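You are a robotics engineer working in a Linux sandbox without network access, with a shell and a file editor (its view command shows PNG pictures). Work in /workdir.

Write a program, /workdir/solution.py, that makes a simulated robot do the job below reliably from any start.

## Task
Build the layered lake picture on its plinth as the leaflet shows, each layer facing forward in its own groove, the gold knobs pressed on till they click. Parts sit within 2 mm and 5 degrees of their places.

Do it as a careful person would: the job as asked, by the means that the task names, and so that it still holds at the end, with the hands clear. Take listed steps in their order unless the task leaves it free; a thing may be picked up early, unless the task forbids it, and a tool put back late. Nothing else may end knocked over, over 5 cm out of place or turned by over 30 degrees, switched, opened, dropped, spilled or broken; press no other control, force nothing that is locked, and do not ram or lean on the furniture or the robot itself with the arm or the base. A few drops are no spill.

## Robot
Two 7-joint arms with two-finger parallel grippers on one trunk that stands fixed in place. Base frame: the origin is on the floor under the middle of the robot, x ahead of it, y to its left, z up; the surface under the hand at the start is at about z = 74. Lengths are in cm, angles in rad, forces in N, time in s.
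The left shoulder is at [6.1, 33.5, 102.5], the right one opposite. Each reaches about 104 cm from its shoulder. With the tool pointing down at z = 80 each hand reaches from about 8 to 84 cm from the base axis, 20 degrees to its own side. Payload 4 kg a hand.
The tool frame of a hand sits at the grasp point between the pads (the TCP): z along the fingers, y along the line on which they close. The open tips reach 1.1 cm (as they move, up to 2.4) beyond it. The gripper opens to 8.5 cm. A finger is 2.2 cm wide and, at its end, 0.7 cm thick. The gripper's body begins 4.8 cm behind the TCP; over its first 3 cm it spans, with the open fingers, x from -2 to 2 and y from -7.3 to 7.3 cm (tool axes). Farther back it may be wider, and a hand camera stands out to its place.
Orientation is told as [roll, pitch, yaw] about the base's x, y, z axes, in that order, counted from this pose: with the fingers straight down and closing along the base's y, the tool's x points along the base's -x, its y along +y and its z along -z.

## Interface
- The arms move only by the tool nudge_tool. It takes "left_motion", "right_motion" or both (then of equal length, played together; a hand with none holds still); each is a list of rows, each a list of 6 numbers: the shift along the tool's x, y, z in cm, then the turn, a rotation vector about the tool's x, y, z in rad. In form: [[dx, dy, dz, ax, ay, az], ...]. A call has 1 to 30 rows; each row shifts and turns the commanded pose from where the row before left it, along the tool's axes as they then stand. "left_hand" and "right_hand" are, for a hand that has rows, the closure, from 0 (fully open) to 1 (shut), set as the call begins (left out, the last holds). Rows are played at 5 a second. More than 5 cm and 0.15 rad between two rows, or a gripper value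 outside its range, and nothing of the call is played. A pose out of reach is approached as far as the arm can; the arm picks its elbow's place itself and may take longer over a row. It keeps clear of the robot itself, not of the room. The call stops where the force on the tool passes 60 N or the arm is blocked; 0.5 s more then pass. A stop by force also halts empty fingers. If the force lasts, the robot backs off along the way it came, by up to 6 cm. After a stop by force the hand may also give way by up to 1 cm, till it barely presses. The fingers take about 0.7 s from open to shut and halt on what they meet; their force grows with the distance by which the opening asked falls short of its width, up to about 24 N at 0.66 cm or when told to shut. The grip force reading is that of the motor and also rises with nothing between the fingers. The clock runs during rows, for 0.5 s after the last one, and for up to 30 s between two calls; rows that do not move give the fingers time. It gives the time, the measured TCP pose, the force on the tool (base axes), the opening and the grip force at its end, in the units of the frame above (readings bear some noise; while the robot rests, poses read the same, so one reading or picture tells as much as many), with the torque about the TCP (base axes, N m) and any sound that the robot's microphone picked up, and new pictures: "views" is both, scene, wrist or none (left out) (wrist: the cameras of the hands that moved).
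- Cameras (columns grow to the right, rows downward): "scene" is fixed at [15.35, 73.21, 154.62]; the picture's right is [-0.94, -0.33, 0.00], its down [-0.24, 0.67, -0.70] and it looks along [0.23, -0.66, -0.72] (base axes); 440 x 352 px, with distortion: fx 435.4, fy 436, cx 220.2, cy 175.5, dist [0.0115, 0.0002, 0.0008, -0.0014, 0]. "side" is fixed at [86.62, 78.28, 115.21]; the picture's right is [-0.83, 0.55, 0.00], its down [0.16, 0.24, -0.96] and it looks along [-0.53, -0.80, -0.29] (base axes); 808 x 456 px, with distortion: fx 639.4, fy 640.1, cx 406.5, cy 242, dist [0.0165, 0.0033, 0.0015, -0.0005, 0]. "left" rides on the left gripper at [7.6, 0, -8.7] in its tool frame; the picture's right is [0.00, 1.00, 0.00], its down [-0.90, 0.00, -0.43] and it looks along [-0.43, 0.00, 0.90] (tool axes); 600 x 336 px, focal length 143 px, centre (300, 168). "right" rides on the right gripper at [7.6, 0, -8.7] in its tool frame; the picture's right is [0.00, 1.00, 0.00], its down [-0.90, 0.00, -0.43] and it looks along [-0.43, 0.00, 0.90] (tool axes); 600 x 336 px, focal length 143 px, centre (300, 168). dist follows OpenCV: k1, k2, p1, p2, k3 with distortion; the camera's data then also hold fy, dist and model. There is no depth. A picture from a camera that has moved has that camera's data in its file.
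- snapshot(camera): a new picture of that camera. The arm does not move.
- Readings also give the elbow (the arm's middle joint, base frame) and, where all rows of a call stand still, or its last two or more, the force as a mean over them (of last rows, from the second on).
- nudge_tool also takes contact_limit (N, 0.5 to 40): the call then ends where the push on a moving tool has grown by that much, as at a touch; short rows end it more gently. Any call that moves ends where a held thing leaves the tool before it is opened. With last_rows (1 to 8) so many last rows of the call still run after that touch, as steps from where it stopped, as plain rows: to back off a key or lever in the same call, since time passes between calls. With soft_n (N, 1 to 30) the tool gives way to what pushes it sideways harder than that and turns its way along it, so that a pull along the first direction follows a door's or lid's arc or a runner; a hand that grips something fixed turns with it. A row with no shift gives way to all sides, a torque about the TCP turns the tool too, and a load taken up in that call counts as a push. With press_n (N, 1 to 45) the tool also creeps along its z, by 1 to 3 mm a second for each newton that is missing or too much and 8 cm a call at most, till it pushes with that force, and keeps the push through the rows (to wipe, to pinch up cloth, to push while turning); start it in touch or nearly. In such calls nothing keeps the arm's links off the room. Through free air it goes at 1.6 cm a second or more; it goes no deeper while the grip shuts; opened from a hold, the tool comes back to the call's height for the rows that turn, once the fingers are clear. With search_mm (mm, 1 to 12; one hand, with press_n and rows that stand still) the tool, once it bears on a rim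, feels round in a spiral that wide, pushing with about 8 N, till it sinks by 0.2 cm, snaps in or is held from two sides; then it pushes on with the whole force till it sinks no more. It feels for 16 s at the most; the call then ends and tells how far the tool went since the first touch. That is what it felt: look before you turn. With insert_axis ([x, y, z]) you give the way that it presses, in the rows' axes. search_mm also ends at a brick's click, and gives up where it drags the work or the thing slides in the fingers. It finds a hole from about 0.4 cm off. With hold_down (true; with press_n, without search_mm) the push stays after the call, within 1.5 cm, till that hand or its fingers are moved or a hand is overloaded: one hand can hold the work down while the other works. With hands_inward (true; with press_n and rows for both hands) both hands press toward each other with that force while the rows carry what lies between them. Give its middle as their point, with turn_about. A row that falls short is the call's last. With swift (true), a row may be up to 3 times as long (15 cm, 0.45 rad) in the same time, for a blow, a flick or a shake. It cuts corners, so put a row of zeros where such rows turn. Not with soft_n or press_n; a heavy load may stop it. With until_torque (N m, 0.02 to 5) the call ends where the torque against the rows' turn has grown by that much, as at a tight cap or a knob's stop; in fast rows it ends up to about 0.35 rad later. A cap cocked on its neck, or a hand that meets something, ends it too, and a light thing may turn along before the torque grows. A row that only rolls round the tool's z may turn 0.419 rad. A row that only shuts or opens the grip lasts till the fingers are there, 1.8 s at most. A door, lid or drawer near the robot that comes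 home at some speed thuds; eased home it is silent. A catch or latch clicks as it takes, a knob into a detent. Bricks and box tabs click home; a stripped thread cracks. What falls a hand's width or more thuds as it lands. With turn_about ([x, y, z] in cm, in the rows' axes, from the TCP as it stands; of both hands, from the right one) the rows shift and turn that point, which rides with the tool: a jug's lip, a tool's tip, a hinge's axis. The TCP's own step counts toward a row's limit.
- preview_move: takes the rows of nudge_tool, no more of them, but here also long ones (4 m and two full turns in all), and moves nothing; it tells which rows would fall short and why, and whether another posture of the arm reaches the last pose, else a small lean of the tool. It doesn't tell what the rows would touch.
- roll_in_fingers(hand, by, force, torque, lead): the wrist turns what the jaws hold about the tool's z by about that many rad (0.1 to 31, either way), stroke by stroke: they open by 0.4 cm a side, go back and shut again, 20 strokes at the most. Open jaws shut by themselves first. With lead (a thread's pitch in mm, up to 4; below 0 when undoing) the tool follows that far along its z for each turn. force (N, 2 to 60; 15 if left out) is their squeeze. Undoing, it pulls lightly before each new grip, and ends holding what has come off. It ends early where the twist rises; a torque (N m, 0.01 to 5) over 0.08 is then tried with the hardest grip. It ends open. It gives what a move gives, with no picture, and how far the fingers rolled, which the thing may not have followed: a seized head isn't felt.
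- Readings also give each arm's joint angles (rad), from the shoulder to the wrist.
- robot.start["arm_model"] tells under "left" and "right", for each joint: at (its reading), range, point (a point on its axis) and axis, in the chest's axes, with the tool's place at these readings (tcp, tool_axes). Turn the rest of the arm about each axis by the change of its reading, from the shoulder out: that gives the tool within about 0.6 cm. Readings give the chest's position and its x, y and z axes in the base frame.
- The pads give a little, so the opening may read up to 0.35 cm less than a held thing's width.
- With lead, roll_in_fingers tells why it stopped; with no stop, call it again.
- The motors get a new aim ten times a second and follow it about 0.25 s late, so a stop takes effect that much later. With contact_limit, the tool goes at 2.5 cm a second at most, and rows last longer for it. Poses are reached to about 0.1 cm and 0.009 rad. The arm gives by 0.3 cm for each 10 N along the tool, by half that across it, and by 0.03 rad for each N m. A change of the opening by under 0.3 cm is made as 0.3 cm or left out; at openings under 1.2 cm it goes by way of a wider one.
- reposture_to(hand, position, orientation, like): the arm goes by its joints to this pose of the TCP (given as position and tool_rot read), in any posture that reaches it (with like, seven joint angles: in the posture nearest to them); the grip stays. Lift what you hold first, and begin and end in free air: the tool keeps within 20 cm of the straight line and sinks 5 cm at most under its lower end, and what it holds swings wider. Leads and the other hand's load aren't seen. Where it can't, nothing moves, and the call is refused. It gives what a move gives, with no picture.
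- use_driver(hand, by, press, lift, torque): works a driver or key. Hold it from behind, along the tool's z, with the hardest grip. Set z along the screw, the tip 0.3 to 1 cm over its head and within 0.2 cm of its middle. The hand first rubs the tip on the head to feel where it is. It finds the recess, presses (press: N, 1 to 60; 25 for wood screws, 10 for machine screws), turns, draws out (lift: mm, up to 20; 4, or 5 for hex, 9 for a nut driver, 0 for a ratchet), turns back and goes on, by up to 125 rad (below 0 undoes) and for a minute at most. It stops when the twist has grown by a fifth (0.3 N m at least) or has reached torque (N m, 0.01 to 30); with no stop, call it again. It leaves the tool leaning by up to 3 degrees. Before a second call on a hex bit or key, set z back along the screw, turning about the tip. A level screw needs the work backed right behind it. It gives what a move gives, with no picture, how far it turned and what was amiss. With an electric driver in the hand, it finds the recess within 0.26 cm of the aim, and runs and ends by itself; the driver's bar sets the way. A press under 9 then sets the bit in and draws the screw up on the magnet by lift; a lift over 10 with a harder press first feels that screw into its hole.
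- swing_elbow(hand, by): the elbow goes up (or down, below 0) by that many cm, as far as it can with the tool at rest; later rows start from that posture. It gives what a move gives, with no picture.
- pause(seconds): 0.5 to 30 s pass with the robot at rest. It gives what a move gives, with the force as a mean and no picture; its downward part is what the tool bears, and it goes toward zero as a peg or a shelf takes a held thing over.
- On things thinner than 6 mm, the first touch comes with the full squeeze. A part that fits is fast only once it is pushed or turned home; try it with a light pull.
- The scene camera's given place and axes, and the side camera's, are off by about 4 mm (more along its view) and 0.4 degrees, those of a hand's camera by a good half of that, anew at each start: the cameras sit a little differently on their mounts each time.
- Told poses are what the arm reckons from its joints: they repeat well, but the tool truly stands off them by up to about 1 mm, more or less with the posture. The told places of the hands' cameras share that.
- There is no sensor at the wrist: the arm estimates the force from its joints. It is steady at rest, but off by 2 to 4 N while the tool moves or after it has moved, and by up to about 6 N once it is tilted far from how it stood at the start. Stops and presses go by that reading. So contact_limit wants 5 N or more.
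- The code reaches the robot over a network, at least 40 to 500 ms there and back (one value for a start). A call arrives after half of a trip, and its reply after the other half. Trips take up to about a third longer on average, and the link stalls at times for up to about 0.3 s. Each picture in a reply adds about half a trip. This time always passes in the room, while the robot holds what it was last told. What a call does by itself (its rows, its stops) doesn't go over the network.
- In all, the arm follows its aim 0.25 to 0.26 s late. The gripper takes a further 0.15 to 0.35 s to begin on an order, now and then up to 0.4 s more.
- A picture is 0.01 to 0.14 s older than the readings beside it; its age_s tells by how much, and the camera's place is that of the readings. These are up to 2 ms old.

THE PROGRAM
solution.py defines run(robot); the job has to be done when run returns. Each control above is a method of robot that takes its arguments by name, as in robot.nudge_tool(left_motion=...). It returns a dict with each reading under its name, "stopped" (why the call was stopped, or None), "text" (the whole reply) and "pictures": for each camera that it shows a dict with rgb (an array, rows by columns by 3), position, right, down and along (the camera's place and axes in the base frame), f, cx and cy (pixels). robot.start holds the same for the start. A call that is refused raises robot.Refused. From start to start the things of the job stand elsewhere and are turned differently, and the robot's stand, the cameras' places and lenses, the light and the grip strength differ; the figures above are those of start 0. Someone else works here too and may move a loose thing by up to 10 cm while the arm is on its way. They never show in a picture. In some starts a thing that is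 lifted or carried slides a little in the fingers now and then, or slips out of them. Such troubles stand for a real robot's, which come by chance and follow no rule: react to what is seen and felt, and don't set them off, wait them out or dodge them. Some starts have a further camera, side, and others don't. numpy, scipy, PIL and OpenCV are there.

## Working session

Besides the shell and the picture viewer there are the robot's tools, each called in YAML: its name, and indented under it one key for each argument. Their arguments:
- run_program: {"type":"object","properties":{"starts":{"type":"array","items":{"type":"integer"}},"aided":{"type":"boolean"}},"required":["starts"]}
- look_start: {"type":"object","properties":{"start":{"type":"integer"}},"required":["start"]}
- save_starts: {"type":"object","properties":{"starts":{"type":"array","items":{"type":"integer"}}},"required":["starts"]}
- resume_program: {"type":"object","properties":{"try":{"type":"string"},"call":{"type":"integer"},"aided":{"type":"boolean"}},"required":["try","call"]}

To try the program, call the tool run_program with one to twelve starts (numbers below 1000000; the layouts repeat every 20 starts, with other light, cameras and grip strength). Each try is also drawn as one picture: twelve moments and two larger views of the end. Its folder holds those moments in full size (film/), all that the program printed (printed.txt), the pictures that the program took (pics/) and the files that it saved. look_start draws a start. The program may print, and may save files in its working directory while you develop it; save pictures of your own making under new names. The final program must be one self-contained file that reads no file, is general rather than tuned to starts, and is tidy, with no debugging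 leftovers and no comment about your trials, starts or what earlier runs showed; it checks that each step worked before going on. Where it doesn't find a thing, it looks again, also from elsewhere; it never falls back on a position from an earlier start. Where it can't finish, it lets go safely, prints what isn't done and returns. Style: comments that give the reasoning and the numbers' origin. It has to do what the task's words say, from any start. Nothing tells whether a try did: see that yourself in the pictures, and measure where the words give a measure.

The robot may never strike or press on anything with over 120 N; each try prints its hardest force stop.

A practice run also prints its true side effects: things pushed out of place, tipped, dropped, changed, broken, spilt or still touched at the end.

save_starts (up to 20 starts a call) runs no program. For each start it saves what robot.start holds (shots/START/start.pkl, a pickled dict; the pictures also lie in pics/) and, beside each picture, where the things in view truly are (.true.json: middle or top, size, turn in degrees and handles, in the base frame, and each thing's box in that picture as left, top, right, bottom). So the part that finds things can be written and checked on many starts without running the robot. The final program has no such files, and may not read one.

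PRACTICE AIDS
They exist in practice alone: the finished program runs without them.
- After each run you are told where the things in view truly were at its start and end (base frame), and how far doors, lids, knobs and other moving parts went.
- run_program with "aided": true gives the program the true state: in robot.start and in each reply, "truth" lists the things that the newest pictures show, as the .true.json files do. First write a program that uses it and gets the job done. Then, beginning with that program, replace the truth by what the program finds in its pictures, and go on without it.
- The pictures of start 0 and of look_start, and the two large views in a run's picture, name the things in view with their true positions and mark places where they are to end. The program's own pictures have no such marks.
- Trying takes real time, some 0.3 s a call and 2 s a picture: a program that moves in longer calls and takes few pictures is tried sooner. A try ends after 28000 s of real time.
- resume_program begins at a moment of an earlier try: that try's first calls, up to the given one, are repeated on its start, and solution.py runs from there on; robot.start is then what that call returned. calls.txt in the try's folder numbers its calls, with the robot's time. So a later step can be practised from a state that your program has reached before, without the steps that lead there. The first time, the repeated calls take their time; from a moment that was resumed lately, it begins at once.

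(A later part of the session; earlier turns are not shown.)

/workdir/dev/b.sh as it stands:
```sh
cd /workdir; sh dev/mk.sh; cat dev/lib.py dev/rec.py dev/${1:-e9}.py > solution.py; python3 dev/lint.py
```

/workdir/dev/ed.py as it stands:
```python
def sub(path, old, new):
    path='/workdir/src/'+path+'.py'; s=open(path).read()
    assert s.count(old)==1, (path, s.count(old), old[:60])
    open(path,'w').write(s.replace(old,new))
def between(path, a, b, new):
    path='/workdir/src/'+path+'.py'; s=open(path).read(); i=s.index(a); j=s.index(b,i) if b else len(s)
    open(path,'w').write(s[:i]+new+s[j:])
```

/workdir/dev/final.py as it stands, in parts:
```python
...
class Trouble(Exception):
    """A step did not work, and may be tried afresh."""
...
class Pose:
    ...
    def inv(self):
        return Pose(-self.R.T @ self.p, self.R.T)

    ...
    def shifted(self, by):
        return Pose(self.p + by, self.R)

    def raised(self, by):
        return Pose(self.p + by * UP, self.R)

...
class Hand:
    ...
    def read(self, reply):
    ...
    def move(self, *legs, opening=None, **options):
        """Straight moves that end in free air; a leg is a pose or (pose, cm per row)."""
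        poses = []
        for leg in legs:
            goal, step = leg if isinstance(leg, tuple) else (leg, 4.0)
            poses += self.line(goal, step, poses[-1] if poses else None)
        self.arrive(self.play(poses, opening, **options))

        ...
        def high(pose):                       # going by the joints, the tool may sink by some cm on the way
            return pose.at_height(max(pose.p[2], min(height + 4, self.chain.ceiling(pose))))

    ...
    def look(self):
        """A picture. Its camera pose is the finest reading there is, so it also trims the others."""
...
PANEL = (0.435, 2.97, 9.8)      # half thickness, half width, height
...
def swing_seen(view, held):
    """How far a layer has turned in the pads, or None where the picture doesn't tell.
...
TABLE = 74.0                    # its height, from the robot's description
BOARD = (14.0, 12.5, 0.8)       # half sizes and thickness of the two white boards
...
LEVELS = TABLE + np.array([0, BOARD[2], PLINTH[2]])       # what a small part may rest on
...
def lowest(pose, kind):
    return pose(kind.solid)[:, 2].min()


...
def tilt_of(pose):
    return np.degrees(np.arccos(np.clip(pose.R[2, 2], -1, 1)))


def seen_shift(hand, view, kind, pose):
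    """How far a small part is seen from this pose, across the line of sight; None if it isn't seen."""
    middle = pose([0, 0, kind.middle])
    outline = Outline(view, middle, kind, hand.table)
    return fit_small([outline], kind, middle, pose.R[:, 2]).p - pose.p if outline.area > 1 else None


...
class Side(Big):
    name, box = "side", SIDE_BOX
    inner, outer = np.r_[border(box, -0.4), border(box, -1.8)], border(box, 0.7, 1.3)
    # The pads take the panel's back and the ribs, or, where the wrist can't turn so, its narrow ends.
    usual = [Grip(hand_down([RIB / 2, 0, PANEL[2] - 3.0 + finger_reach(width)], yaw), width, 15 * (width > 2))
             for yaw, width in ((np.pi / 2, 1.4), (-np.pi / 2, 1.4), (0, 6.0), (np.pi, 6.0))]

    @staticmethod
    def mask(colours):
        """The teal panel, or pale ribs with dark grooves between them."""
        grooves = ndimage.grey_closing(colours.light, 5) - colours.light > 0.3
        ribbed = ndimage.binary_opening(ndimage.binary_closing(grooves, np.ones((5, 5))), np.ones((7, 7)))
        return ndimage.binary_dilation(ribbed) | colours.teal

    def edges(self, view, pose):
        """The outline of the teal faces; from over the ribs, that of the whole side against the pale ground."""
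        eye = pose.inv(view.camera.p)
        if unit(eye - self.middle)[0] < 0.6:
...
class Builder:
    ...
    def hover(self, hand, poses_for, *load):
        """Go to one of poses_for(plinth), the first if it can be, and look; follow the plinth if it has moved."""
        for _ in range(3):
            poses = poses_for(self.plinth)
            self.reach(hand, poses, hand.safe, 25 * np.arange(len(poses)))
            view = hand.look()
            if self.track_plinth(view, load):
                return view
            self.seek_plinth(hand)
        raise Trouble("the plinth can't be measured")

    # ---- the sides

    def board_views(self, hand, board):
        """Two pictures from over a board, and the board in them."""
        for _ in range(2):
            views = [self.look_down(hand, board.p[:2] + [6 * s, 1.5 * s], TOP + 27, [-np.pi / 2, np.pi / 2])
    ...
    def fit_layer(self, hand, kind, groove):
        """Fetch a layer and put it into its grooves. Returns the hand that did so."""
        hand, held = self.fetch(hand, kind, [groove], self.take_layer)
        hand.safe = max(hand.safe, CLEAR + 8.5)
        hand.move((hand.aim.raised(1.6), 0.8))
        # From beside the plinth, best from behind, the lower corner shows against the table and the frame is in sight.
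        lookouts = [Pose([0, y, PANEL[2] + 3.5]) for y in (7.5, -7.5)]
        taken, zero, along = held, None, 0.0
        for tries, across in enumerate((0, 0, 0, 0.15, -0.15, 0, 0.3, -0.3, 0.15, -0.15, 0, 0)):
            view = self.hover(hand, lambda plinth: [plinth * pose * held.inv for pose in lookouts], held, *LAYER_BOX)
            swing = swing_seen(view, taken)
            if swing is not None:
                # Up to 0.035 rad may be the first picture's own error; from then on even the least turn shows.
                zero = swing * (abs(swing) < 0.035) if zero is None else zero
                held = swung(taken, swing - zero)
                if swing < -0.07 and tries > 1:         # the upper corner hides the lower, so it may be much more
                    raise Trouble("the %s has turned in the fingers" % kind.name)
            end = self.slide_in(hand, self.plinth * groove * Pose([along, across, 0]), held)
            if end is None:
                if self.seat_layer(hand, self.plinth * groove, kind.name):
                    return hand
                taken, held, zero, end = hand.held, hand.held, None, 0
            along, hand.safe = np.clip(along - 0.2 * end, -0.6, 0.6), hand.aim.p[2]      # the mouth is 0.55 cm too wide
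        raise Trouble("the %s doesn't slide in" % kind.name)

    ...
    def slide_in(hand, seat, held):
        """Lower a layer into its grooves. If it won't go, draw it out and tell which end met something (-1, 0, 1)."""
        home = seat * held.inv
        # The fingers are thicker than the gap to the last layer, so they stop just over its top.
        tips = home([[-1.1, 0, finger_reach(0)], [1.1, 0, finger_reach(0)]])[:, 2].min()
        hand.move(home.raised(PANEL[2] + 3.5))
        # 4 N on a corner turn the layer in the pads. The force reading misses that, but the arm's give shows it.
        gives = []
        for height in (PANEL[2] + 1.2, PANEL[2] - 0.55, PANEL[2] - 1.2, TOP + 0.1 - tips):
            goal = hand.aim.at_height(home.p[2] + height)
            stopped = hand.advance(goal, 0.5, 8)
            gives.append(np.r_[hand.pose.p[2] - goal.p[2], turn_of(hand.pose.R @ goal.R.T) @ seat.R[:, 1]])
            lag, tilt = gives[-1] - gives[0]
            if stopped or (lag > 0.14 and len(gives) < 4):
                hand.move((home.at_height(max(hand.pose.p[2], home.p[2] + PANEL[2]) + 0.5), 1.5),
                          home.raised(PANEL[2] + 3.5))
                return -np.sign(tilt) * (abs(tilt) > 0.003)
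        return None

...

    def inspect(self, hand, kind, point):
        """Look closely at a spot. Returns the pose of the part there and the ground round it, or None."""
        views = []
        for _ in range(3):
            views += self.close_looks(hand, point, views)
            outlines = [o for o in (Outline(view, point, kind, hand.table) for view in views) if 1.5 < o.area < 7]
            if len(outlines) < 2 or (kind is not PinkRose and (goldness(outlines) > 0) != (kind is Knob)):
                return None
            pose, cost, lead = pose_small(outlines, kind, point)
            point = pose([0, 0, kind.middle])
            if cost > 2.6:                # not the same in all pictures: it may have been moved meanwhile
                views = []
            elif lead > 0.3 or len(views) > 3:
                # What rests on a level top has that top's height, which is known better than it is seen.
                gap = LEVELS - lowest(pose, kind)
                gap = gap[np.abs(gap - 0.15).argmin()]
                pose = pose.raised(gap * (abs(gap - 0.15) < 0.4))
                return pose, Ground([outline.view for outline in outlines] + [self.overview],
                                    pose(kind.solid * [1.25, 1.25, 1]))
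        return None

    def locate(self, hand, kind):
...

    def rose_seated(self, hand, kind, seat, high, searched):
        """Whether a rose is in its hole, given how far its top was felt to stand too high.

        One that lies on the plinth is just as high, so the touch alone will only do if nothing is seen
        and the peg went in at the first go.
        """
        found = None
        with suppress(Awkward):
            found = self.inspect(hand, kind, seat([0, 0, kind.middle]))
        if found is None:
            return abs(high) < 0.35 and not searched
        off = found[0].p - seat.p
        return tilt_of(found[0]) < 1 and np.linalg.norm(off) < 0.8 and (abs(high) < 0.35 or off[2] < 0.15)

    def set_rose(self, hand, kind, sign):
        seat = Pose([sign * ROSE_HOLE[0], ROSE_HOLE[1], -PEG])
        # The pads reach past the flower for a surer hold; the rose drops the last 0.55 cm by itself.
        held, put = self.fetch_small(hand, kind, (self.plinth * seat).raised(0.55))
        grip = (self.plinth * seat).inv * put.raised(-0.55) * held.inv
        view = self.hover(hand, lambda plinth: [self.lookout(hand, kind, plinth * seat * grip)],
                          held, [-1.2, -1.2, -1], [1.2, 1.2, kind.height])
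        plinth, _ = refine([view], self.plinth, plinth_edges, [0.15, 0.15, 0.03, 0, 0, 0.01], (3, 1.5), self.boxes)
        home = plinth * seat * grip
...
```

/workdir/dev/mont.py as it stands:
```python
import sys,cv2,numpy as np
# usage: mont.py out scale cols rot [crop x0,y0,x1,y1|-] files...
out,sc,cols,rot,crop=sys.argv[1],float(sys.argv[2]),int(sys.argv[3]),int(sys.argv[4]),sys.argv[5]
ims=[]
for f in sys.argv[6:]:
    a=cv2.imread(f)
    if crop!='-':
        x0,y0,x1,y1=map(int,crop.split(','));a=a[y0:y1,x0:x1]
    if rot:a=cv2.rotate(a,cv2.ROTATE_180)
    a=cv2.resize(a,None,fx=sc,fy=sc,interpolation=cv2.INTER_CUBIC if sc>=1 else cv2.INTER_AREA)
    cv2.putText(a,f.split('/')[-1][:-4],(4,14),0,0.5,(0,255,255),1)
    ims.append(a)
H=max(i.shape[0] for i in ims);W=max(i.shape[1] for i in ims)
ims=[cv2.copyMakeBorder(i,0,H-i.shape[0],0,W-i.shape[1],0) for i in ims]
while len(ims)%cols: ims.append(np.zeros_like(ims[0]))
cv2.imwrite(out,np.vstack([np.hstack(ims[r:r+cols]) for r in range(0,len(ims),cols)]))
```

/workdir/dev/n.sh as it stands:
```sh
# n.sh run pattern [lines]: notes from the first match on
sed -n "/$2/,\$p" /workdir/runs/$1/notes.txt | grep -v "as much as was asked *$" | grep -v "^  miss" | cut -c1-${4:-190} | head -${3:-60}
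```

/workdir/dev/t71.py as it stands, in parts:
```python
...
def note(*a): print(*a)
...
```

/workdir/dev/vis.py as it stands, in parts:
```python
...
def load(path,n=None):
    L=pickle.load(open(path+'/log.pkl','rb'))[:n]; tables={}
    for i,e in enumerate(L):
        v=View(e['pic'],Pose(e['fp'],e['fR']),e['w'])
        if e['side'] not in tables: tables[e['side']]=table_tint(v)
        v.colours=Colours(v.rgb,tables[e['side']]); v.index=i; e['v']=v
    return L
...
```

```bash
cd /workdir; for s in 514 518 524 526 527 528 529 530 531 533; do sh dev/n.sh 048_start$s "." 2000 120 | grep "seated?" | sed 's/np.float64//;s/array//'; done; grep -n "def swing_seen" -B1 -A52 src/*.py | cut -d- -f3- | cut -c1-130; ls runs/048_start515/pics/*.png | xargs -n1 basename | sed 's/.png//;s/_left/l/;s/_right/r/' | sed -n 24,34p | tr '\n' ' '
```

```text
  seated? (([-0.18,  0.13, -0.22]), (0.0)) 0.09 True
  seated? (([ 0.02, -0.19, -0.22]), (0.0)) 0.05 False
  seated? (([ 0.09, -0.  , -0.24]), (0.0)) 0.04 False
  seated? (([ 0.12, -0.33, -0.02]), (0.0)) 0.09 True
  seated? (([ 0.04,  0.04, -0.34]), (0.0)) -0.03 False
  seated? None 0.01 False
  seated? (([ 0.05,  0.01, -0.29]), (0.0)) 0.06 False
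  seated? (([ 0.14, -0.31, -0.26]), (0.0)) 0.14 True
  seated? (([ 0.11, -0.08, -0.23]), (0.0)) 0.11 False
  seated? (([ 0.09, -0.01,  0.01]), (0.0)) 0.03 False
  seated? (([-0.01,  0.06, -0.23]), (0.0)) 0.03 False
  seated? (([-0.11,  0.01,  0.04]), (0.0)) 0.02 True
  seated? (([ 0.27,  0.08, -0.25]), (0.0)) 0.10 True
  seated? (([ 0.05,  0.09, -0.26]), (0.0)) 0.07 False
  seated? (([ 0.04,  0.06, -0.26]), (0.0)) 0.00 False
  seated? (([ 0.56, -1.52,  1.05]), (62.000000000000014)) 0.12 False
  seated? (([ 0.38, -1.74,  1.6 ]), (62.0)) 0.04 False
  seated? (([-0.03,  0.  ,  0.03]), (0.0)) 0.03 False
  seated? (([-0.07, -0.02, -0.31]), (0.0)) -0.03 True
  seated? (([-0.04, -0.04, -0.26]), (0.0)) 0.04 False
  seated? (([ 0.04, -0.23, -0.24]), (0.0)) 0.17 True
  seated? (([-0.09, -0.04, -0.27]), (0.0)) 0.14 False

src/d_models.py:127:def swing_seen(view, held):
    """How far a layer has turned in the pads, or None where the picture doesn't tell.

    Seen edge-on it is a thin stripe that ends at its lower corner. Unlike the hand's shadow, in which it
    may lie, a stripe differs from the ground on both its sides, in some colour or in the ratio of two.
    """
    angles = np.arange(-0.2, 0.3, 0.004)                # a third of a pixel apart
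    corner = [np.sign(held.inv(MOUNT.p)[0]) * LAYER[0], 0, 0]
    way = view.pixels(view.tool([swung(held, angle)(corner) for angle in angles]))
    mix = np.c_[np.eye(3), [1, -1, 0], [0, -1, 1]]
    middle, left, right = (any_change(view.sample(way[:, None] + [[x + k / 2, 0] for k in range(-3, 4)])) @ mix
                           for x in (0, -3.5, 3.5))
    columns = np.maximum(np.minimum(middle - left, middle - right), np.minimum(left - middle, right - middle)).max(2)
    stripe = columns[:, columns[angles < 0.02].sum(0).argmax()]
    end = np.argmax(np.cumsum(np.minimum(stripe, 0.3) - 0.15))
    if not 12 <= end < len(angles) - 12:
        return None
    inner, outer = stripe[end - 12:end - 7].mean(), stripe[end + 8:end + 13].mean()
    if outer > 0.1 or inner < outer + 0.15:             # the grain makes up to 0.1
        return None
    # Its tip is blurred, and seems to end a pixel short.
    return angles[end - 6] + 0.004 * np.clip((stripe[end - 8:end + 8] - outer) / (inner - outer), 0, 1).sum()


RACK_PITCH = 3.8
RAILS = ([-5.05, -0.85, 0], [5.05, 0.85, 1.2])      # the pair that makes a slot


def leaning(way):
    """A layer that was brushed leans by 0.1 rad to the front (1) or the back (-1) of its slot."""
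    return Pose(R=turn([0.1 * way, 0, 0]))


PLATE = (8.2, 2.8, 0.7)         # half length, half width, thickness; its frame lies in its top
WINDOW = (5.6, 2.05)
PLATE_BOX = ([-PLATE[0], -PLATE[1], -PLATE[2]], [PLATE[0], PLATE[1], 0])


def plate_edges(view, pose, cue=woodness, drop=0.04, feet=True):
    return (slab_edges(view, pose, PLATE[:2], PLATE[2], cue, drop, 1, 0.5, feet)
            + slab_edges(view, pose, WINDOW, PLATE[2], cue, drop, -1, 0.5, feet))


def held_plate_edges(view, pose):
    """In the hand the plate may be seen against other wood."""
    return (plate_edges(view, pose, any_change, 0.1)
            + [circle([s * SLOT[0], 0, 0], -0.44, any_change, 0.15) for s in (-1, 1)])


def fitted_plate_edges(view, pose):
    """On the frame the feet of the plate's walls are lost against the layers, so only top edges count."""
    return plate_edges(view, pose, any_change, 0.12, False)
087l 089l 092l 096l 100l 109l 118l 139l 142l 153l 156l 
```

```bash
cd /workdir; sh dev/n.sh 048_start530 "." 2000 120 | grep -B3 "seated?.*62" | cut -c1-110; P=runs/048_start515/pics; python3 dev/mont.py /tmp/m.png 4 4 0 260,70,340,215 $P/{100,109,118}_left.png runs/047_start515/pics/{130,138,162}_left.png runs/047_start514/pics/{290_left,163_right}.png; python3 - <<'EOF'
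import pickle
L=pickle.load(open('/workdir/runs/048_start530/log.pkl','rb'))
for k,e in enumerate(L):
    if k>=84: print(k,[(t['centre']) for t in e['truth'] or [] if 'rose' in t['name'] and t['centre'][0]>37 and t['centre'][1]>-9],end='; ')
EOF
cat dev/t12[0-3].py | grep -n "swing_seen" | head
```

```text
  rose top 0.12
  small pink rose 88 [40.39 -1.99 76.98] [-1.   -0.05  0.  ] cost 1.90 lead 0.04
  small pink rose 90 [39.93 -2.61 76.71] [-0.32  0.82  0.47] cost 2.12 lead 0.09
  seated? (array([ 0.56, -1.52,  1.05]), np.float64(62.000000000000014)) 0.12 False
--
  rose top 0.04
  small pink rose 115 [39.81 -2.04 76.38] [0. 0. 1.] cost 1.67 lead 0.24
  small pink rose 117 [39.89 -2.65 76.75] [-0.23  0.85  0.47] cost 1.92 lead 0.13
  seated? (array([ 0.38, -1.74,  1.6 ]), np.float64(62.0)) 0.04 False
84 []; 85 []; 86 [[40.0, 1.4, 79.8]]; 87 [[39.9, -2.1, 76.4]]; 88 [[39.9, -2.1, 76.4]]; 89 [[39.9, -2.1, 76.4]]; 90 [[39.9, -2.1, 76.4]]; 91 [[39.9, -2.1, 76.4]]; 92 [[39.9, -2.1, 76.4]]; 93 [[39.9, -2.1, 76.4]]; 94 [[39.9, -2.1, 76.4]]; 95 [[39.9, -2.1, 76.4]]; 96 [[39.9, -2.1, 76.4]]; 97 [[39.9, -2.1, 76.4]]; 98 [[39.8, -2.2, 76.4]]; 99 [[39.8, -2.2, 76.4]]; 100 [[39.8, -2.2, 76.4]]; 101 [[39.8, -2.2, 76.4]]; 102 [[39.8, -2.2, 76.4]]; 103 [[39.8, -2.2, 76.4]]; 104 [[39.8, -2.2, 76.4]]; 105 [[39.8, -2.2, 76.4]]; 106 [[39.8, -2.2, 76.4]]; 107 [[39.8, -2.2, 76.4]]; 108 [[39.8, -2.2, 76.4]]; 109 [[39.8, -2.2, 76.4]]; 110 [[39.8, -2.2, 76.4]]; 111 [[39.8, -2.2, 76.4]]; 112 [[39.8, -2.2, 76.4]]; 113 [[39.9, 1.2, 79.8]]; 114 [[39.8, -2.2, 76.4]]; 115 [[39.8, -2.2, 76.4]]; 116 [[39.8, -2.2, 76.4]]; 117 [[39.8, -2.2, 76.4]]; 118 [[39.8, -2.2, 76.4]]; 119 [[39.8, -2.2, 76.4]]; 120 [[39.8, -2.2, 76.4]]; 121 [[39.8, -2.2, 76.4]]; 122 [[39.8, -2.2, 76.4]]; 123 [[39.8, -2.2, 76.4]];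 124 [[39.8, -2.2, 76.4]]; 125 [[39.9, -2.2, 76.4]]; 126 [[39.9, 1.3, 79.8]]; 127 [[39.8, -2.2, 76.4]]; 128 [[39.8, -2.2, 76.4]]; 129 [[39.8, -2.2, 76.4]]; 130 [[39.8, -2.2, 76.4]]; 
```

View /tmp/m.png

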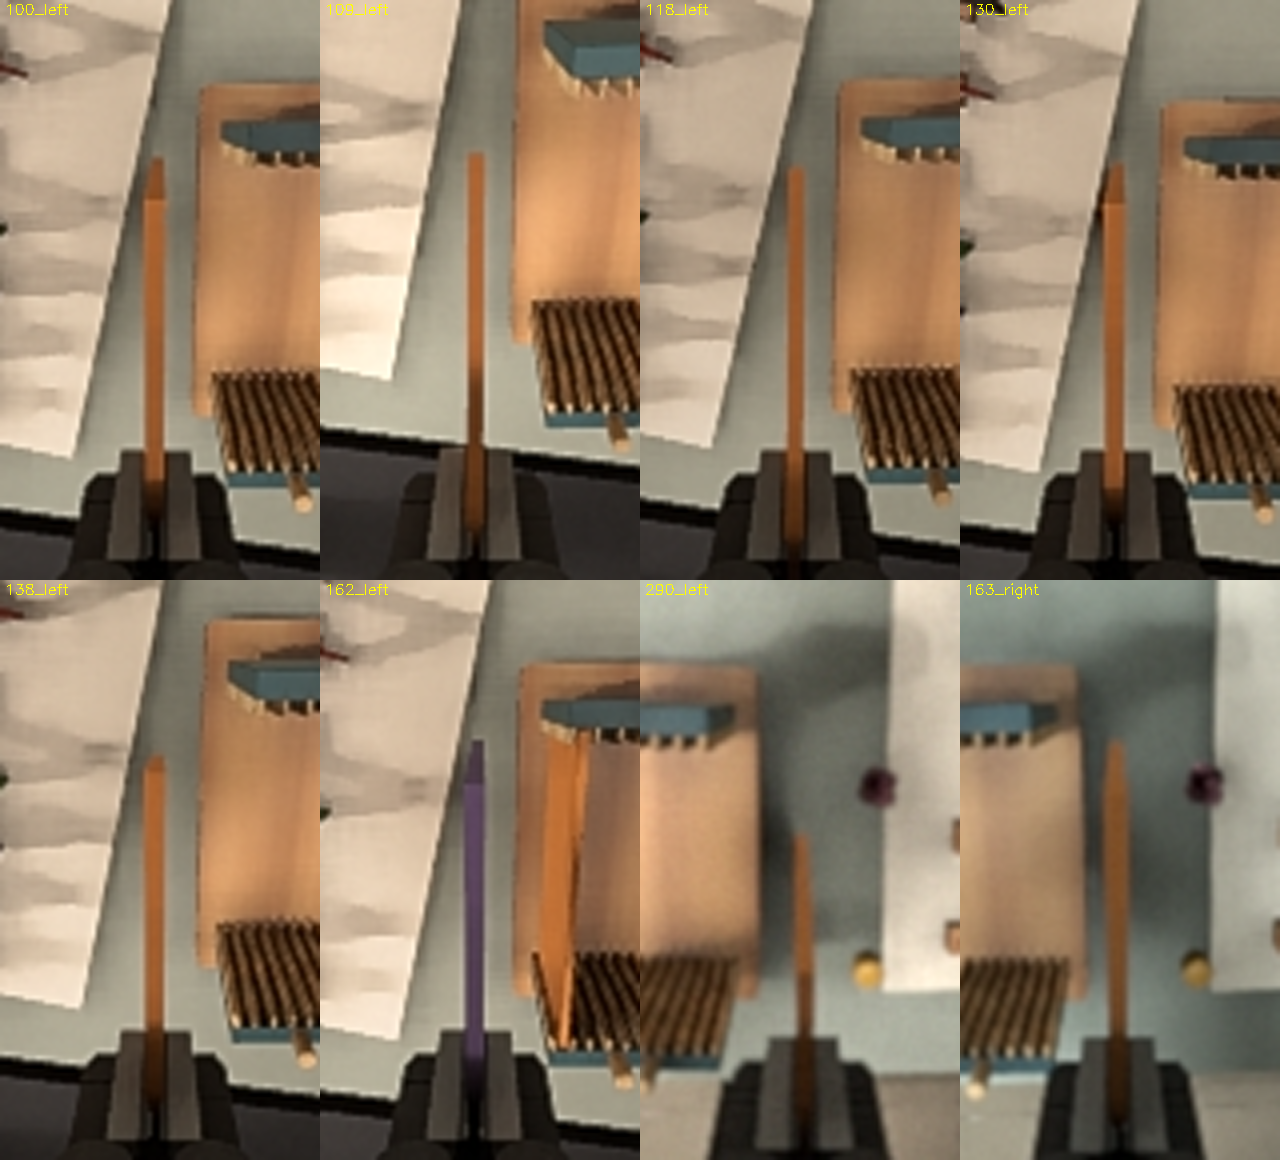

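```bash
cd /workdir; grep -n "def take_small" -A30 src/o_small.py | cut -d- -f2- | cut -c1-130; grep -n "def footprint" -A4 src/*.py | cut -d- -f3- | cut -c1-130; cat dev/n.sh; for d in runs/03[5-9]_* runs/04*; do r=$(basename $d); sh dev/n.sh $r "." 3000 120 2>/dev/null | grep -A4 "^  give.*True" | grep "give.*True\|true in hand\|swing" | tr '\n' ' ' | sed "s/  */ /g;s/~true in hand [0-9]* //g;s/^./$r &/" | cut -c1-330; echo; done | grep -v '^$' | tail -20
```

```text
172:    def take_small(self, hand, kind, part, grip):
        self.approach(hand, (part * grip).raised(3.5), kind.width + 1.2)
        shift = seen_shift(hand, hand.look(), kind, part)
        note("  before grip", shift)
        if shift is None or np.linalg.norm(shift) > 0.6:
            raise Trouble("the %s isn't where it was" % kind.name)
        self.misses.append(part * grip)
        held = self.take(hand, part, grip, kind.width, frail=kind is not Knob)
        self.misses.pop()
        hand.safe = CLEAR + 2
        hand.move((hand.aim.raised(2), 0.7))
        return held

    def free_spot(self, hand, heir, point, shunned):
        """A place near the point with bare, level ground all round, that the hand reaches and that suits the heir."""
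        colours = self.overview.colours
        bare = np.where(footprint(self.board, BOARD[0] + 1, BOARD[1] + 1),
                        *(plan(self.overview, ground, TABLE + 0.4) > 0.5 for ground in (colours.plain, colours.table)))
        on = footprint(self.board, BOARD[0] - 3, BOARD[1] - 3)
        off = (~footprint(self.board, BOARD[0] + 3, BOARD[1] + 3)
               & ~footprint(self.rack_board, BOARD[0] + 3, BOARD[1] + 3))
        things, _ = ndimage.label(~bare)
        bare |= np.bincount(things.ravel())[things] < 6         # specks under 0.5 square cm are grain
        room = ndimage.distance_transform_edt(bare) * CELL * (on | off)

        def distance(other):
            return np.linalg.norm(GRID - other[:2], axis=-1)

        for other in shunned:
            room[near(other, 6)] = 0
        cost = (0.2 * distance(point) + np.abs(distance(heir.chain.points[1]) - 40) + 8 * np.maximum(6 - room, 0)
src/e_plan.py:15:def footprint(pose, half_x, half_y):
    local = (GRID - pose.p[:2]) @ pose.R[:2, :2]
    return (np.abs(local) < [half_x, half_y]).all(-1)


# n.sh run pattern [lines]: notes from the first match on
sed -n "/$2/,\$p" /workdir/runs/$1/notes.txt | grep -v "as much as was asked *$" | grep -v "^  miss" | cut -c1-${4:-190} | head -${3:-60}
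035_start4  give 2.57 0.11 True pines layer [-2.81 -0.02 3.58] tilt 42 give 3.09 -0.06 True pines layer [-2.99 -0.04 3.17] tilt 41 give 2.59 0.06 True pines layer [-3.06 -0.08 2.63] tilt 45 give 0.82 0.00 True pines layer [-3.11 -0.07 2.34] tilt 47 give 1.35 -0.00 True pines layer [-3.08 -0.02 2.31] tilt 45 
048_start515  give 1.98 0.06 True sky layer [-1.15 0.09 3.84] tilt 41 swing 24 0.6 give 2.05 0.00 True sky layer [-1.51 0.08 3.4 ] tilt 43 swing 25 -1.6 
048_start524  give 0.48 0.40 True mountain layer [ 0.49 -0.13 5.3 ] tilt 9 swing 29 7.3 
```

```bash
cd /workdir; for d in runs/042_* runs/048_*; do r=$(basename $d); sh dev/n.sh $r "." 3000 120 2>/dev/null | grep -B3 "^  swing" | grep "swing\|true in" | awk -v r=$r '/true in/{t=$NF} /swing/{printf "%s/%s ", $3, t} END{print r}'; done; grep -l swing_seen dev/t*.py; sh dev/n.sh 048_start528 "." 3000 130 | sed -n '/set_plate/,/set_rose/p' | grep -v "miss" | head -30;  sh dev/n.sh 048_start528 "." 3000 130 | grep -c miss
```

```text
0.3/0 -0.1/0 0.3/0 0.1/0 -0.1/0 0.2/0 0.2/0 042_start494
0.4/0 -0.0/0 -0.1/0 -0.1/1 0.3/0 -0.1/0 0.2/0 042_start501
0.6/0 0.4/0 -0.1/0 0.3/0 -0.0/0 0.4/0 0.2/0 042_start502
-0.1/0 0.0/0 -0.4/0 -1.0/0 -0.6/0 -0.4/0 -0.3/0 042_start505
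-0.1/0 -0.0/0 -0.1/0 -0.2/0 -0.2/0 0.4/0 -0.2/0 042_start513
-0.5/1 -0.8/0 0.3/0 -0.1/0 0.1/0 0.2/0 0.5/0 048_start514
11.0/0 0.6/41 -1.6/43 048_start515
-0.1/1 0.1/0 0.1/0 0.1/0 0.2/0 -0.1/0 -0.1/0 048_start518
-0.3/0 0.7/1 7.3/9 -0.6/0 -1.4/1 -0.7/0 0.8/0 -0.6/0 048_start524
-0.4/0 0.0/0 -0.5/0 0.0/0 -0.4/0 -0.3/0 -0.3/0 048_start526
0.5/0 0.1/0 -0.8/0 -0.1/0 -0.1/0 -0.3/0 0.1/0 048_start527
-1.1/0 -1.7/1 -1.0/0 -0.8/0 -1.0/0 -0.8/0 -0.9/0 048_start528
0.1/0 -0.6/0 -0.5/0 -0.9/0 0.1/0 -0.3/0 0.2/0 048_start529
-0.1/0 0.4/0 0.1/0 -0.1/0 -0.0/0 -0.0/0 -0.4/0 048_start530
-0.3/0 -0.0/0 0.2/0 0.9/1 -0.4/0 -0.9/0 -1.1/0 048_start531
0.5/0 0.6/0 0.3/0 0.1/0 0.3/0 0.5/0 0.0/0 048_start532
0.0/0 -0.1/1 -0.1/0 -0.1/1 -0.3/0 0.0/0 -0.2/0 048_start533
dev/t116.py
== set_plate [] right 218 t387
  plinth 49 [ 0.06  0.18 -0.08] -0.50 [0.02 0.01] 112 136
  pins 49 [ 0.01  0.   -0.08] 0.021429152561182458 [0.02 0.01] 51 74
plate 51 [ 49.06 -36.29  76.13] [ 0.06  0.01 -0.17] [0.   0.   0.05] 148 148
  gripped 5.55 22 N [ 0.08  0.09 -0.04]
  ~true in hand 52 open top plate [-0.11  0.02  0.82] tilt 1
  ~true in hand 53 open top plate [-0.11 -0.09  1.64] tilt 0
  pins again 53 [-0.05 -0.01 -0.19] 0.2735528511026135 [0.01 0.03] 42 52
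  held 53 [-0.    0.11 -0.4 ] [-0.13  3.26 -1.13] 100 149
!! set_plate the top plate doesn't go on the pins 290 
  ~true in hand 54 open top plate [-0.08 -0.09  1.64] tilt 0
== set_plate [] right 297 t560
  plinth 55 [ 0.07  0.01 -0.09] -0.05 [0.01 0.01] 114 138
  pins 55 [ 0.02 -0.   -0.08] 0.07076906487967415 [0.02 0.01] 50 74
plate 57 [ 48.94 -36.45  76.15] [-0.06 -0.15 -0.15] [0.   0.   0.24] 148 148
  gripped 5.59 23 N [ 0.02 -0.05 -0.01]
  ~true in hand 58 open top plate [-0.06  0.06  0.82] tilt 2
  ~true in hand 59 open top plate [-0.07 -0.09  0.78] tilt 3
  pins again 59 [-0.12  0.02 -0.19] 0.2535928291393536 [0.01 0.03] 44 52
  held 59 [-0.01 -0.02  0.13] [-0.17  0.   -0.15] 141 150
  fed [0. 0. 0.] [ 0.03 -0.01 -0.  ] 1.90 2.10
  plate depth [ 0.04  0.08 -0.25]
  plinth 60 [-0.09  0.02 -0.01] -0.07 [0.01 0.01] 248 269
== set_knob [-1] right 318 t596
  small gold knob 64 [ 38.11 -10.46  75.04] [0. 0. 1.] cost 0.69 lead 0.63
  way None [52.75  4.63 86.9 ] lean 0 pick 0 put 0 False [0.   0.   1.62]
  before grip [ 0.04  0.01 -0.02]
  gripped 1.89 23 N [-0.04  0.06 -0.  ]
  ~true in hand 66 gold knob [-0.1  -0.06  1.53] tilt 0
  ~true in hand 67 gold knob [-1.27 -0.04  2.57] tilt 1
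0
```

```bash
cd /workdir; cat > /tmp/t.py <<'EOF'
exec(open('/workdir/dev/ed.py').read())
sub('m_builder','''        taken, zero, along = held, None, 0.0
''','''        taken, zero, along, swing = held, None, 0.0, None
''')
sub('m_builder','''            swing = swing_seen(view, taken)
            note("  swing", view.index, swing and "%.1f" % np.degrees(swing))
''','''            swing = self.measure_swing(hand, view, taken, swing or 0.0)
            note("  swing", view.index, swing and "%.1f" % np.degrees(swing))
''')
sub('m_builder','''                taken, held, zero, end = hand.held, hand.held, None, 0
''','''                taken, held, zero, swing, end = hand.held, hand.held, None, None, 0
''')
sub('m_builder','''    @staticmethod
    def slide_in(hand, seat, held):
''','''    def measure_swing(self, hand, view, held, expected):
        """How far a layer has turned in the pads. A line on the ground can feign a turn, but not from aside too."""
        readings, away = [], self.plinth.R[:, 1] * np.sign(self.plinth.inv(hand.aim.p)[1])
        with suppress(Awkward):
            for shift in (0, 1.5, 1.5):
                if shift:
                    hand.move(hand.aim.shifted(shift * away))
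                    view = hand.look()
                swing = swing_seen(view, held)
                note("   read", swing and "%.1f" % np.degrees(swing))
                readings += [] if swing is None else [swing]
                if readings and abs(readings[-1] - expected) < 0.03:
                    break
        return min(readings, key=lambda swing: abs(swing - expected), default=None)

    @staticmethod
    def slide_in(hand, seat, held):
''')
sub('m_builder','''                          home.raised(PANEL[2] + 3.5))
                return -np.sign(tilt)''','''                          home.raised(PANEL[2] + 3.5))
                if lag > 0.8:                   # it jams deep in the frame only once it has turned a long way
                    raise Trouble("the layer has turned in the fingers")
                return -np.sign(tilt)''')
sub('o_small','''    def inspect(self, hand, kind, point):
        """Look closely at a spot. Returns the pose of the part there and the ground round it, or None."""
''','''    def inspect(self, hand, kind, point, least=0.0):
        """Look closely at a spot. Returns the pose of the part there and the ground round it, or None.

        The pose has to lead any unlike one by the least given.
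        """
''')
sub('o_small','''            elif lead > 0.3 or len(views) > 3:
                # What rests on a level top has that top's height, which is known better than it is seen.
                gap = LEVELS - lowest(pose, kind)
                gap = gap[np.abs(gap - 0.15).argmin()]
''','''            elif lead > 0.3 or len(views) > 3:
                if lead < least:
                    return None
                # What rests on a level top has that top's height, which is known better than it is seen.
                gap = LEVELS - lowest(pose, kind)
                beside = all((np.abs(board.inv(point)[:2]) > BOARD[:2]).any()
                             for board in (self.board, self.rack_board))
                gap = gap[np.argmin(np.abs(gap - 0.15) + [0, 0.5 * beside, 0])]
''')
sub('o_small','''        shift = seen_shift(hand, hand.look(), kind, part)
        note("  before grip", shift)
        if shift is None or np.linalg.norm(shift) > 0.6:
            raise Trouble("the %s isn't where it was" % kind.name)
''','''        view = hand.look()
        # At a board's edge the level may have been mistaken; this slanting look tells.
        for lift, limit in ((0, 0.6), (-BOARD[2], 0.25), (BOARD[2], 0.25)):
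            shift = seen_shift(hand, view, kind, part.raised(lift))
            note("  before grip", lift, shift)
            if shift is not None and np.linalg.norm(shift) < limit and lowest(part, kind) + lift > TABLE - 0.5:
                part = part.raised(lift)
                break
        else:
            raise Trouble("the %s isn't where it was" % kind.name)
''')
between('o_small','    def rose_seated(','    def set_rose(','''    def rose_seated(self, hand, kind, seat, high, searched):
        """Whether a rose is in its hole, given how far its top was felt to stand too high.

        One that lies on the plinth is just as high, so the pictures have their say. With its peg hidden, a seated
        rose looks much the same as a lying one: to overrule the touch they have to be clear, the more so if the
        peg went in at the first go.
        """
        felt, found = abs(high) < 0.35, None
        with suppress(Awkward):
            found = self.inspect(hand, kind, seat([0, 0, kind.middle]), felt * (0.2 if searched else 0.6))
        note("  seated?", found and (found[0].p - seat.p, tilt_of(found[0])), "%.2f" % high, searched)
        if found is None:
            return felt
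        off = found[0].p - seat.p
        return tilt_of(found[0]) < 1 and np.linalg.norm(off) < 0.8 and (felt or off[2] < 0.15)

''')
EOF
python3 /tmp/t.py; sh dev/b.sh; python3 dev/fin.py; python3 dev/lint.py dev/final.py; grep -n "def seen_shift" -A12 src/*.py | cut -d- -f3- | cut -c1-130; grep -n "def lowest" -A3 src/*.py | cut -d- -f3-; grep -n "^BOARD\|^TABLE" src/*.py
```

```text
never used: ['TRUTH', 'os', 'run', 'truth']
unused in cue {'view'}
2824 lines; long: []
never used: ['run']
unused in cue {'view'}
src/f_small.py:280:def seen_shift(hand, view, kind, pose):
    """How far a small part is seen from this pose, across the line of sight; None if it isn't seen."""
    middle = pose([0, 0, kind.middle])
    outline = Outline(view, middle, kind, hand.table)
    return fit_small([outline], kind, middle, pose.R[:, 2]).p - pose.p if outline.area > 1 else None


def pattern(spacing, radius):
    """Level shifts on a honeycomb, the nearest first."""
    steps = np.arange(-8, 9)
    points = [spacing * np.array([i + j / 2, j * np.sqrt(3) / 2, 0]) for i in steps for j in steps]
    return sorted((p for p in points if np.linalg.norm(p) < radius), key=lambda p: np.hypot(p[0], 1.3 * p[1]))
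src/f_small.py:124:def lowest(pose, kind):
    return pose(kind.solid)[:, 2].min()


src/e_plan.py:5:TABLE = 74.0                    # its height, from the robot's description
src/e_plan.py:6:BOARD = (14.0, 12.5, 0.8)       # half sizes and thickness of the two white boards
```

```bash
cd /workdir; cat > /tmp/t.py <<'EOF'
exec(open('/workdir/dev/ed.py').read())
sub('o_small','''        view = hand.look()
        # At a board's edge the level may have been mistaken; this slanting look tells.
        for lift, limit in ((0, 0.6), (-BOARD[2], 0.25), (BOARD[2], 0.25)):
''','''        # At a board's edge, board and table may have been mistaken for each other; this slanting look tells.
        view, step = hand.look(), np.copysign(BOARD[2], TABLE + BOARD[2] / 2 - lowest(part, kind))
        for lift, limit in ((0, 0.6), (step, 0.25)):
''')
sub('o_small',''' < limit and lowest(part, kind) + lift > TABLE - 0.5:''',''' < limit:''')
EOF
python3 /tmp/t.py; sh dev/b.sh; python3 dev/fin.py; python3 dev/lint.py dev/final.py
```

```text
never used: ['TRUTH', 'os', 'run', 'truth']
unused in cue {'view'}
2824 lines; long: []
never used: ['run']
unused in cue {'view'}
```

run_program:
  starts: [515,532,535,530]
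  aided: true

```text
start 515: the program ran to its end; ended at 710 s after 429 calls; force stops 0; side effects: none; picture: runs/049_start515/film.png
truly, at the start (base frame, cm): picture plinth middle [38.6, 9.6, 75.2], turned 9.0 degrees; grooved frame side middle [46.5, -11.3, 81.5], turned -90.0 degrees; grooved frame side middle [46.5, -18.3, 81.5], turned -90.0 degrees; window mount middle [30.8, 32.2, 79.6], turned -94.0 degrees; reeds layer middle [38.4, 31.7, 79.6], turned -94.0 degrees; boat layer middle [46.0, 31.1, 79.6], turned -94.0 degrees; lake layer middle [27.0, 32.5, 79.6], turned -94.0 degrees; pines layer middle [49.8, 30.9, 79.6], turned -94.0 degrees; mountain layer middle [34.6, 32.0, 79.6], turned -94.0 degrees; sky layer middle [42.2, 31.4, 79.6], turned -94.0 degrees; open top plate middle [39.0, -26.3, 75.9], turned 0.0 degrees; pegged paper rose middle [38.9, -4.8, 74.8], turned -22.0 degrees; pegged paper rose middle [47.1, -1.3, 75.3], turned -146.0 degrees; gold knob middle [22.6, -10.1, 74.9], turned 88.0 degrees; gold knob middle [28.5, -8.1, 75.8], turned -158.0 degrees; picture frame board middle [39.0, -18.5, 75.2], turned -90.0 degrees
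truly, at the end (base frame, cm): picture plinth middle [38.5, 9.8, 75.2], turned 12.0 degrees; grooved frame side middle [44.8, 12.5, 81.5], turned -168.0 degrees; grooved frame side middle [31.7, 9.7, 81.5], turned 12.0 degrees; window mount middle [38.8, 8.8, 81.2], turned 12.0 degrees; reeds layer middle [38.6, 9.6, 81.2], turned 12.0 degrees; boat layer middle [38.4, 10.4, 81.2], turned 12.0 degrees; lake layer middle [38.3, 11.2, 81.2], turned 12.0 degrees; pines layer middle [38.1, 11.9, 81.2], turned 12.0 degrees; mountain layer middle [37.9, 12.7, 81.2], turned 12.0 degrees; sky layer middle [37.8, 13.5, 81.2], turned 12.0 degrees; open top plate middle [38.2, 11.2, 86.5], turned 12.0 degrees; pegged paper rose middle [35.3, 5.5, 76.4], turned -34.0 degrees; pegged paper rose middle [43.2, 7.1, 76.4], turned -123.0 degrees; gold knob middle [45.0, 12.6, 87.9], turned 78.0 degrees; gold knob middle [31.4, 9.7, 87.9], turned -145.0 degrees; cardboard base middle [39.3, -39.4, 74.5], turned 92.0 degrees
The lake picture is built.

start 532: the program ran to its end; ended at 669 s after 379 calls; force stops 0; side effects: none; picture: runs/049_start532/film.png
truly, at the start (base frame, cm): picture plinth middle [45.9, 1.4, 75.2], turned 180.0 degrees; grooved frame side middle [51.5, -16.3, 81.5], turned -90.0 degrees; grooved frame side middle [51.5, -23.3, 81.5], turned -90.0 degrees; window mount middle [37.5, 27.1, 79.6], turned -81.0 degrees; reeds layer middle [45.0, 28.2, 79.6], turned -81.0 degrees; boat layer middle [52.5, 29.3, 79.6], turned -81.0 degrees; lake layer middle [33.7, 26.5, 79.6], turned -81.0 degrees; pines layer middle [56.3, 29.9, 79.6], turned -81.0 degrees; mountain layer middle [41.2, 27.6, 79.6], turned -81.0 degrees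; sky layer middle [48.8, 28.8, 79.6], turned -81.0 degrees; open top plate middle [44.0, -31.3, 75.9], turned 0.0 degrees; pegged paper rose middle [29.3, -21.7, 75.3], turned -107.0 degrees; pegged paper rose middle [32.2, -28.1, 76.1], turned 135.0 degrees; gold knob middle [33.9, -21.3, 75.8], turned -101.0 degrees; gold knob middle [48.5, -8.6, 75.0], turned -104.0 degrees; picture layer board middle [45.0, 28.2, 75.0], turned -81.0 degrees
truly, at the end (base frame, cm): picture plinth middle [45.9, 1.4, 75.2], turned 180.0 degrees; grooved frame side middle [52.7, 0.0, 81.5], turned 180.0 degrees; grooved frame side middle [39.2, 0.1, 81.5], turned 0.0 degrees; window mount middle [46.0, 2.4, 81.2], turned 180.0 degrees; reeds layer middle [46.0, 1.6, 81.2], turned 180.0 degrees; boat layer middle [46.0, 0.8, 81.2], turned 180.0 degrees; lake layer middle [46.0, 0.1, 81.2], turned 180.0 degrees; pines layer middle [46.0, -0.7, 81.2], turned 180.0 degrees; mountain layer middle [46.0, -1.5, 81.2], turned 180.0 degrees; sky layer middle [46.0, -2.3, 81.2], turned 180.0 degrees; open top plate middle [45.9, 0.1, 86.5], turned 0.0 degrees; pegged paper rose middle [49.9, 5.0, 76.4], turned -128.0 degrees; pegged paper rose middle [42.0, 5.1, 76.4], turned 115.0 degrees; gold knob middle [39.0, 0.1, 87.9], turned -83.0 degrees; gold knob middle [52.9, 0.0, 87.9], turned -86.0 degrees; cardboard base middle [43.4, -43.9, 74.5], turned 91.0 degrees
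The lake picture is built.

start 535: the program ran to its end; ended at 855 s after 474 calls; force stops 0; side effects: none; picture: runs/049_start535/film.png
truly, at the start (base frame, cm): picture plinth middle [38.6, 9.6, 75.2], turned 9.0 degrees; grooved frame side middle [46.5, -11.2, 81.5], turned -90.0 degrees; grooved frame side middle [46.5, -18.2, 81.5], turned -90.0 degrees; window mount middle [30.8, 32.2, 79.6], turned -94.0 degrees; reeds layer middle [38.4, 31.7, 79.6], turned -94.0 degrees; boat layer middle [46.0, 31.2, 79.6], turned -94.0 degrees; lake layer middle [27.0, 32.5, 79.6], turned -94.0 degrees; pines layer middle [49.7, 30.9, 79.6], turned -94.0 degrees; mountain layer middle [34.6, 32.0, 79.6], turned -94.0 degrees; sky layer middle [42.2, 31.4, 79.6], turned -94.0 degrees; open top plate middle [39.0, -26.3, 75.9], turned 0.0 degrees; pegged paper rose middle [38.9, -4.7, 74.8], turned -22.0 degrees; pegged paper rose middle [47.1, -1.3, 75.3], turned -145.0 degrees; gold knob middle [22.6, -10.1, 74.9], turned 88.0 degrees; gold knob middle [28.5, -8.1, 75.8], turned -158.0 degrees; picture layer board middle [38.4, 31.7, 75.0], turned -94.0 degrees
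truly, at the end (base frame, cm): picture plinth middle [38.6, 9.5, 75.2], turned 9.0 degrees; grooved frame side middle [45.1, 12.0, 81.5], turned -171.0 degrees; grooved frame side middle [31.8, 9.8, 81.5], turned 9.0 degrees; window mount middle [38.9, 8.6, 81.2], turned 10.0 degrees; reeds layer middle [38.8, 9.3, 81.2], turned 9.0 degrees; boat layer middle [38.6, 10.1, 81.2], turned 9.0 degrees; lake layer middle [38.5, 10.9, 81.2], turned 9.0 degrees; pines layer middle [38.4, 11.7, 81.2], turned 9.0 degrees; mountain layer middle [38.2, 12.5, 81.2], turned 9.0 degrees; sky layer middle [38.1, 13.3, 81.2], turned 10.0 degrees; open top plate middle [38.4, 10.9, 86.6], turned 10.0 degrees; pegged paper rose middle [35.3, 5.3, 76.4], turned -36.0 degrees; pegged paper rose middle [43.2, 6.7, 76.4], turned -124.0 degrees; gold knob middle [45.4, 12.1, 87.9], turned 71.0 degrees; gold knob middle [31.6, 9.8, 87.9], turned -143.0 degrees; cardboard base middle [39.3, -39.4, 74.5], turned 92.0 degrees
Trying again: the top plate didn't go down over the pins.
The lake picture is built.

start 530: the program ran to its end; ended at 755 s after 409 calls; force stops 0; side effects: none; picture: runs/049_start530/film.png
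truly, at the start (base frame, cm): picture plinth middle [35.7, -5.6, 75.2], turned 179.0 degrees; grooved frame side middle [46.5, -21.3, 81.5], turned -90.0 degrees; grooved frame side middle [46.5, -28.3, 81.5], turned -90.0 degrees; window mount middle [30.4, 19.9, 79.6], turned -92.0 degrees; reeds layer middle [38.0, 19.6, 79.6], turned -92.0 degrees; boat layer middle [45.6, 19.3, 79.6], turned -92.0 degrees; lake layer middle [26.6, 20.1, 79.6], turned -92.0 degrees; pines layer middle [49.4, 19.1, 79.6], turned -92.0 degrees; mountain layer middle [34.2, 19.8, 79.6], turned -92.0 degrees; sky layer middle [41.8, 19.4, 79.6], turned -92.0 degrees; open top plate middle [39.0, -36.3, 75.9], turned 0.0 degrees; pegged paper rose middle [36.7, -18.5, 75.6], turned -39.0 degrees; pegged paper rose middle [29.5, -22.9, 76.1], turned -134.0 degrees; gold knob middle [26.9, -31.1, 75.8], turned -34.0 degrees; gold knob middle [40.5, -16.1, 75.8], turned 152.0 degrees; picture layer board middle [38.0, 19.6, 75.0], turned -92.0 degrees
truly, at the end (base frame, cm): picture plinth middle [35.3, -5.0, 75.2], turned 174.0 degrees; grooved frame side middle [28.5, -5.7, 81.5], turned -6.0 degrees; grooved frame side middle [41.8, -7.1, 81.5], turned 174.0 degrees; window mount middle [35.5, -3.9, 81.2], turned 174.0 degrees; reeds layer middle [35.4, -4.8, 81.2], turned 174.0 degrees; boat layer middle [35.3, -5.5, 81.2], turned 174.0 degrees; lake layer middle [35.2, -6.3, 81.2], turned 174.0 degrees; pines layer middle [35.1, -7.2, 81.2], turned 174.0 degrees; mountain layer middle [35.1, -7.9, 81.2], turned 174.0 degrees; sky layer middle [35.0, -8.8, 81.2], turned 174.0 degrees; open top plate middle [35.1, -6.4, 86.5], turned -6.0 degrees; pegged paper rose middle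 [39.6, -1.8, 76.4], turned 162.0 degrees; pegged paper rose middle [31.7, -1.0, 76.4], turned 18.0 degrees; gold knob middle [28.2, -5.6, 87.9], turned 17.0 degrees; gold knob middle [42.1, -7.1, 87.9], turned 164.0 degrees; cardboard base middle [36.2, -49.2, 74.5], turned 92.0 degrees
The lake picture is built.
```

```bash
cd /workdir; python3 dev/fin.py; python3 dev/lint.py dev/final.py; cp dev/final.py solution.py; cp solution.py bak/solution_050.py; cp -r src bak/src_050; wc -l solution.py; grep -n "open(\|note(\|pickle\|np.load" solution.py | head
```

```text
2824 lines; long: []
never used: ['run']
unused in cue {'view'}
2823 solution.py
```

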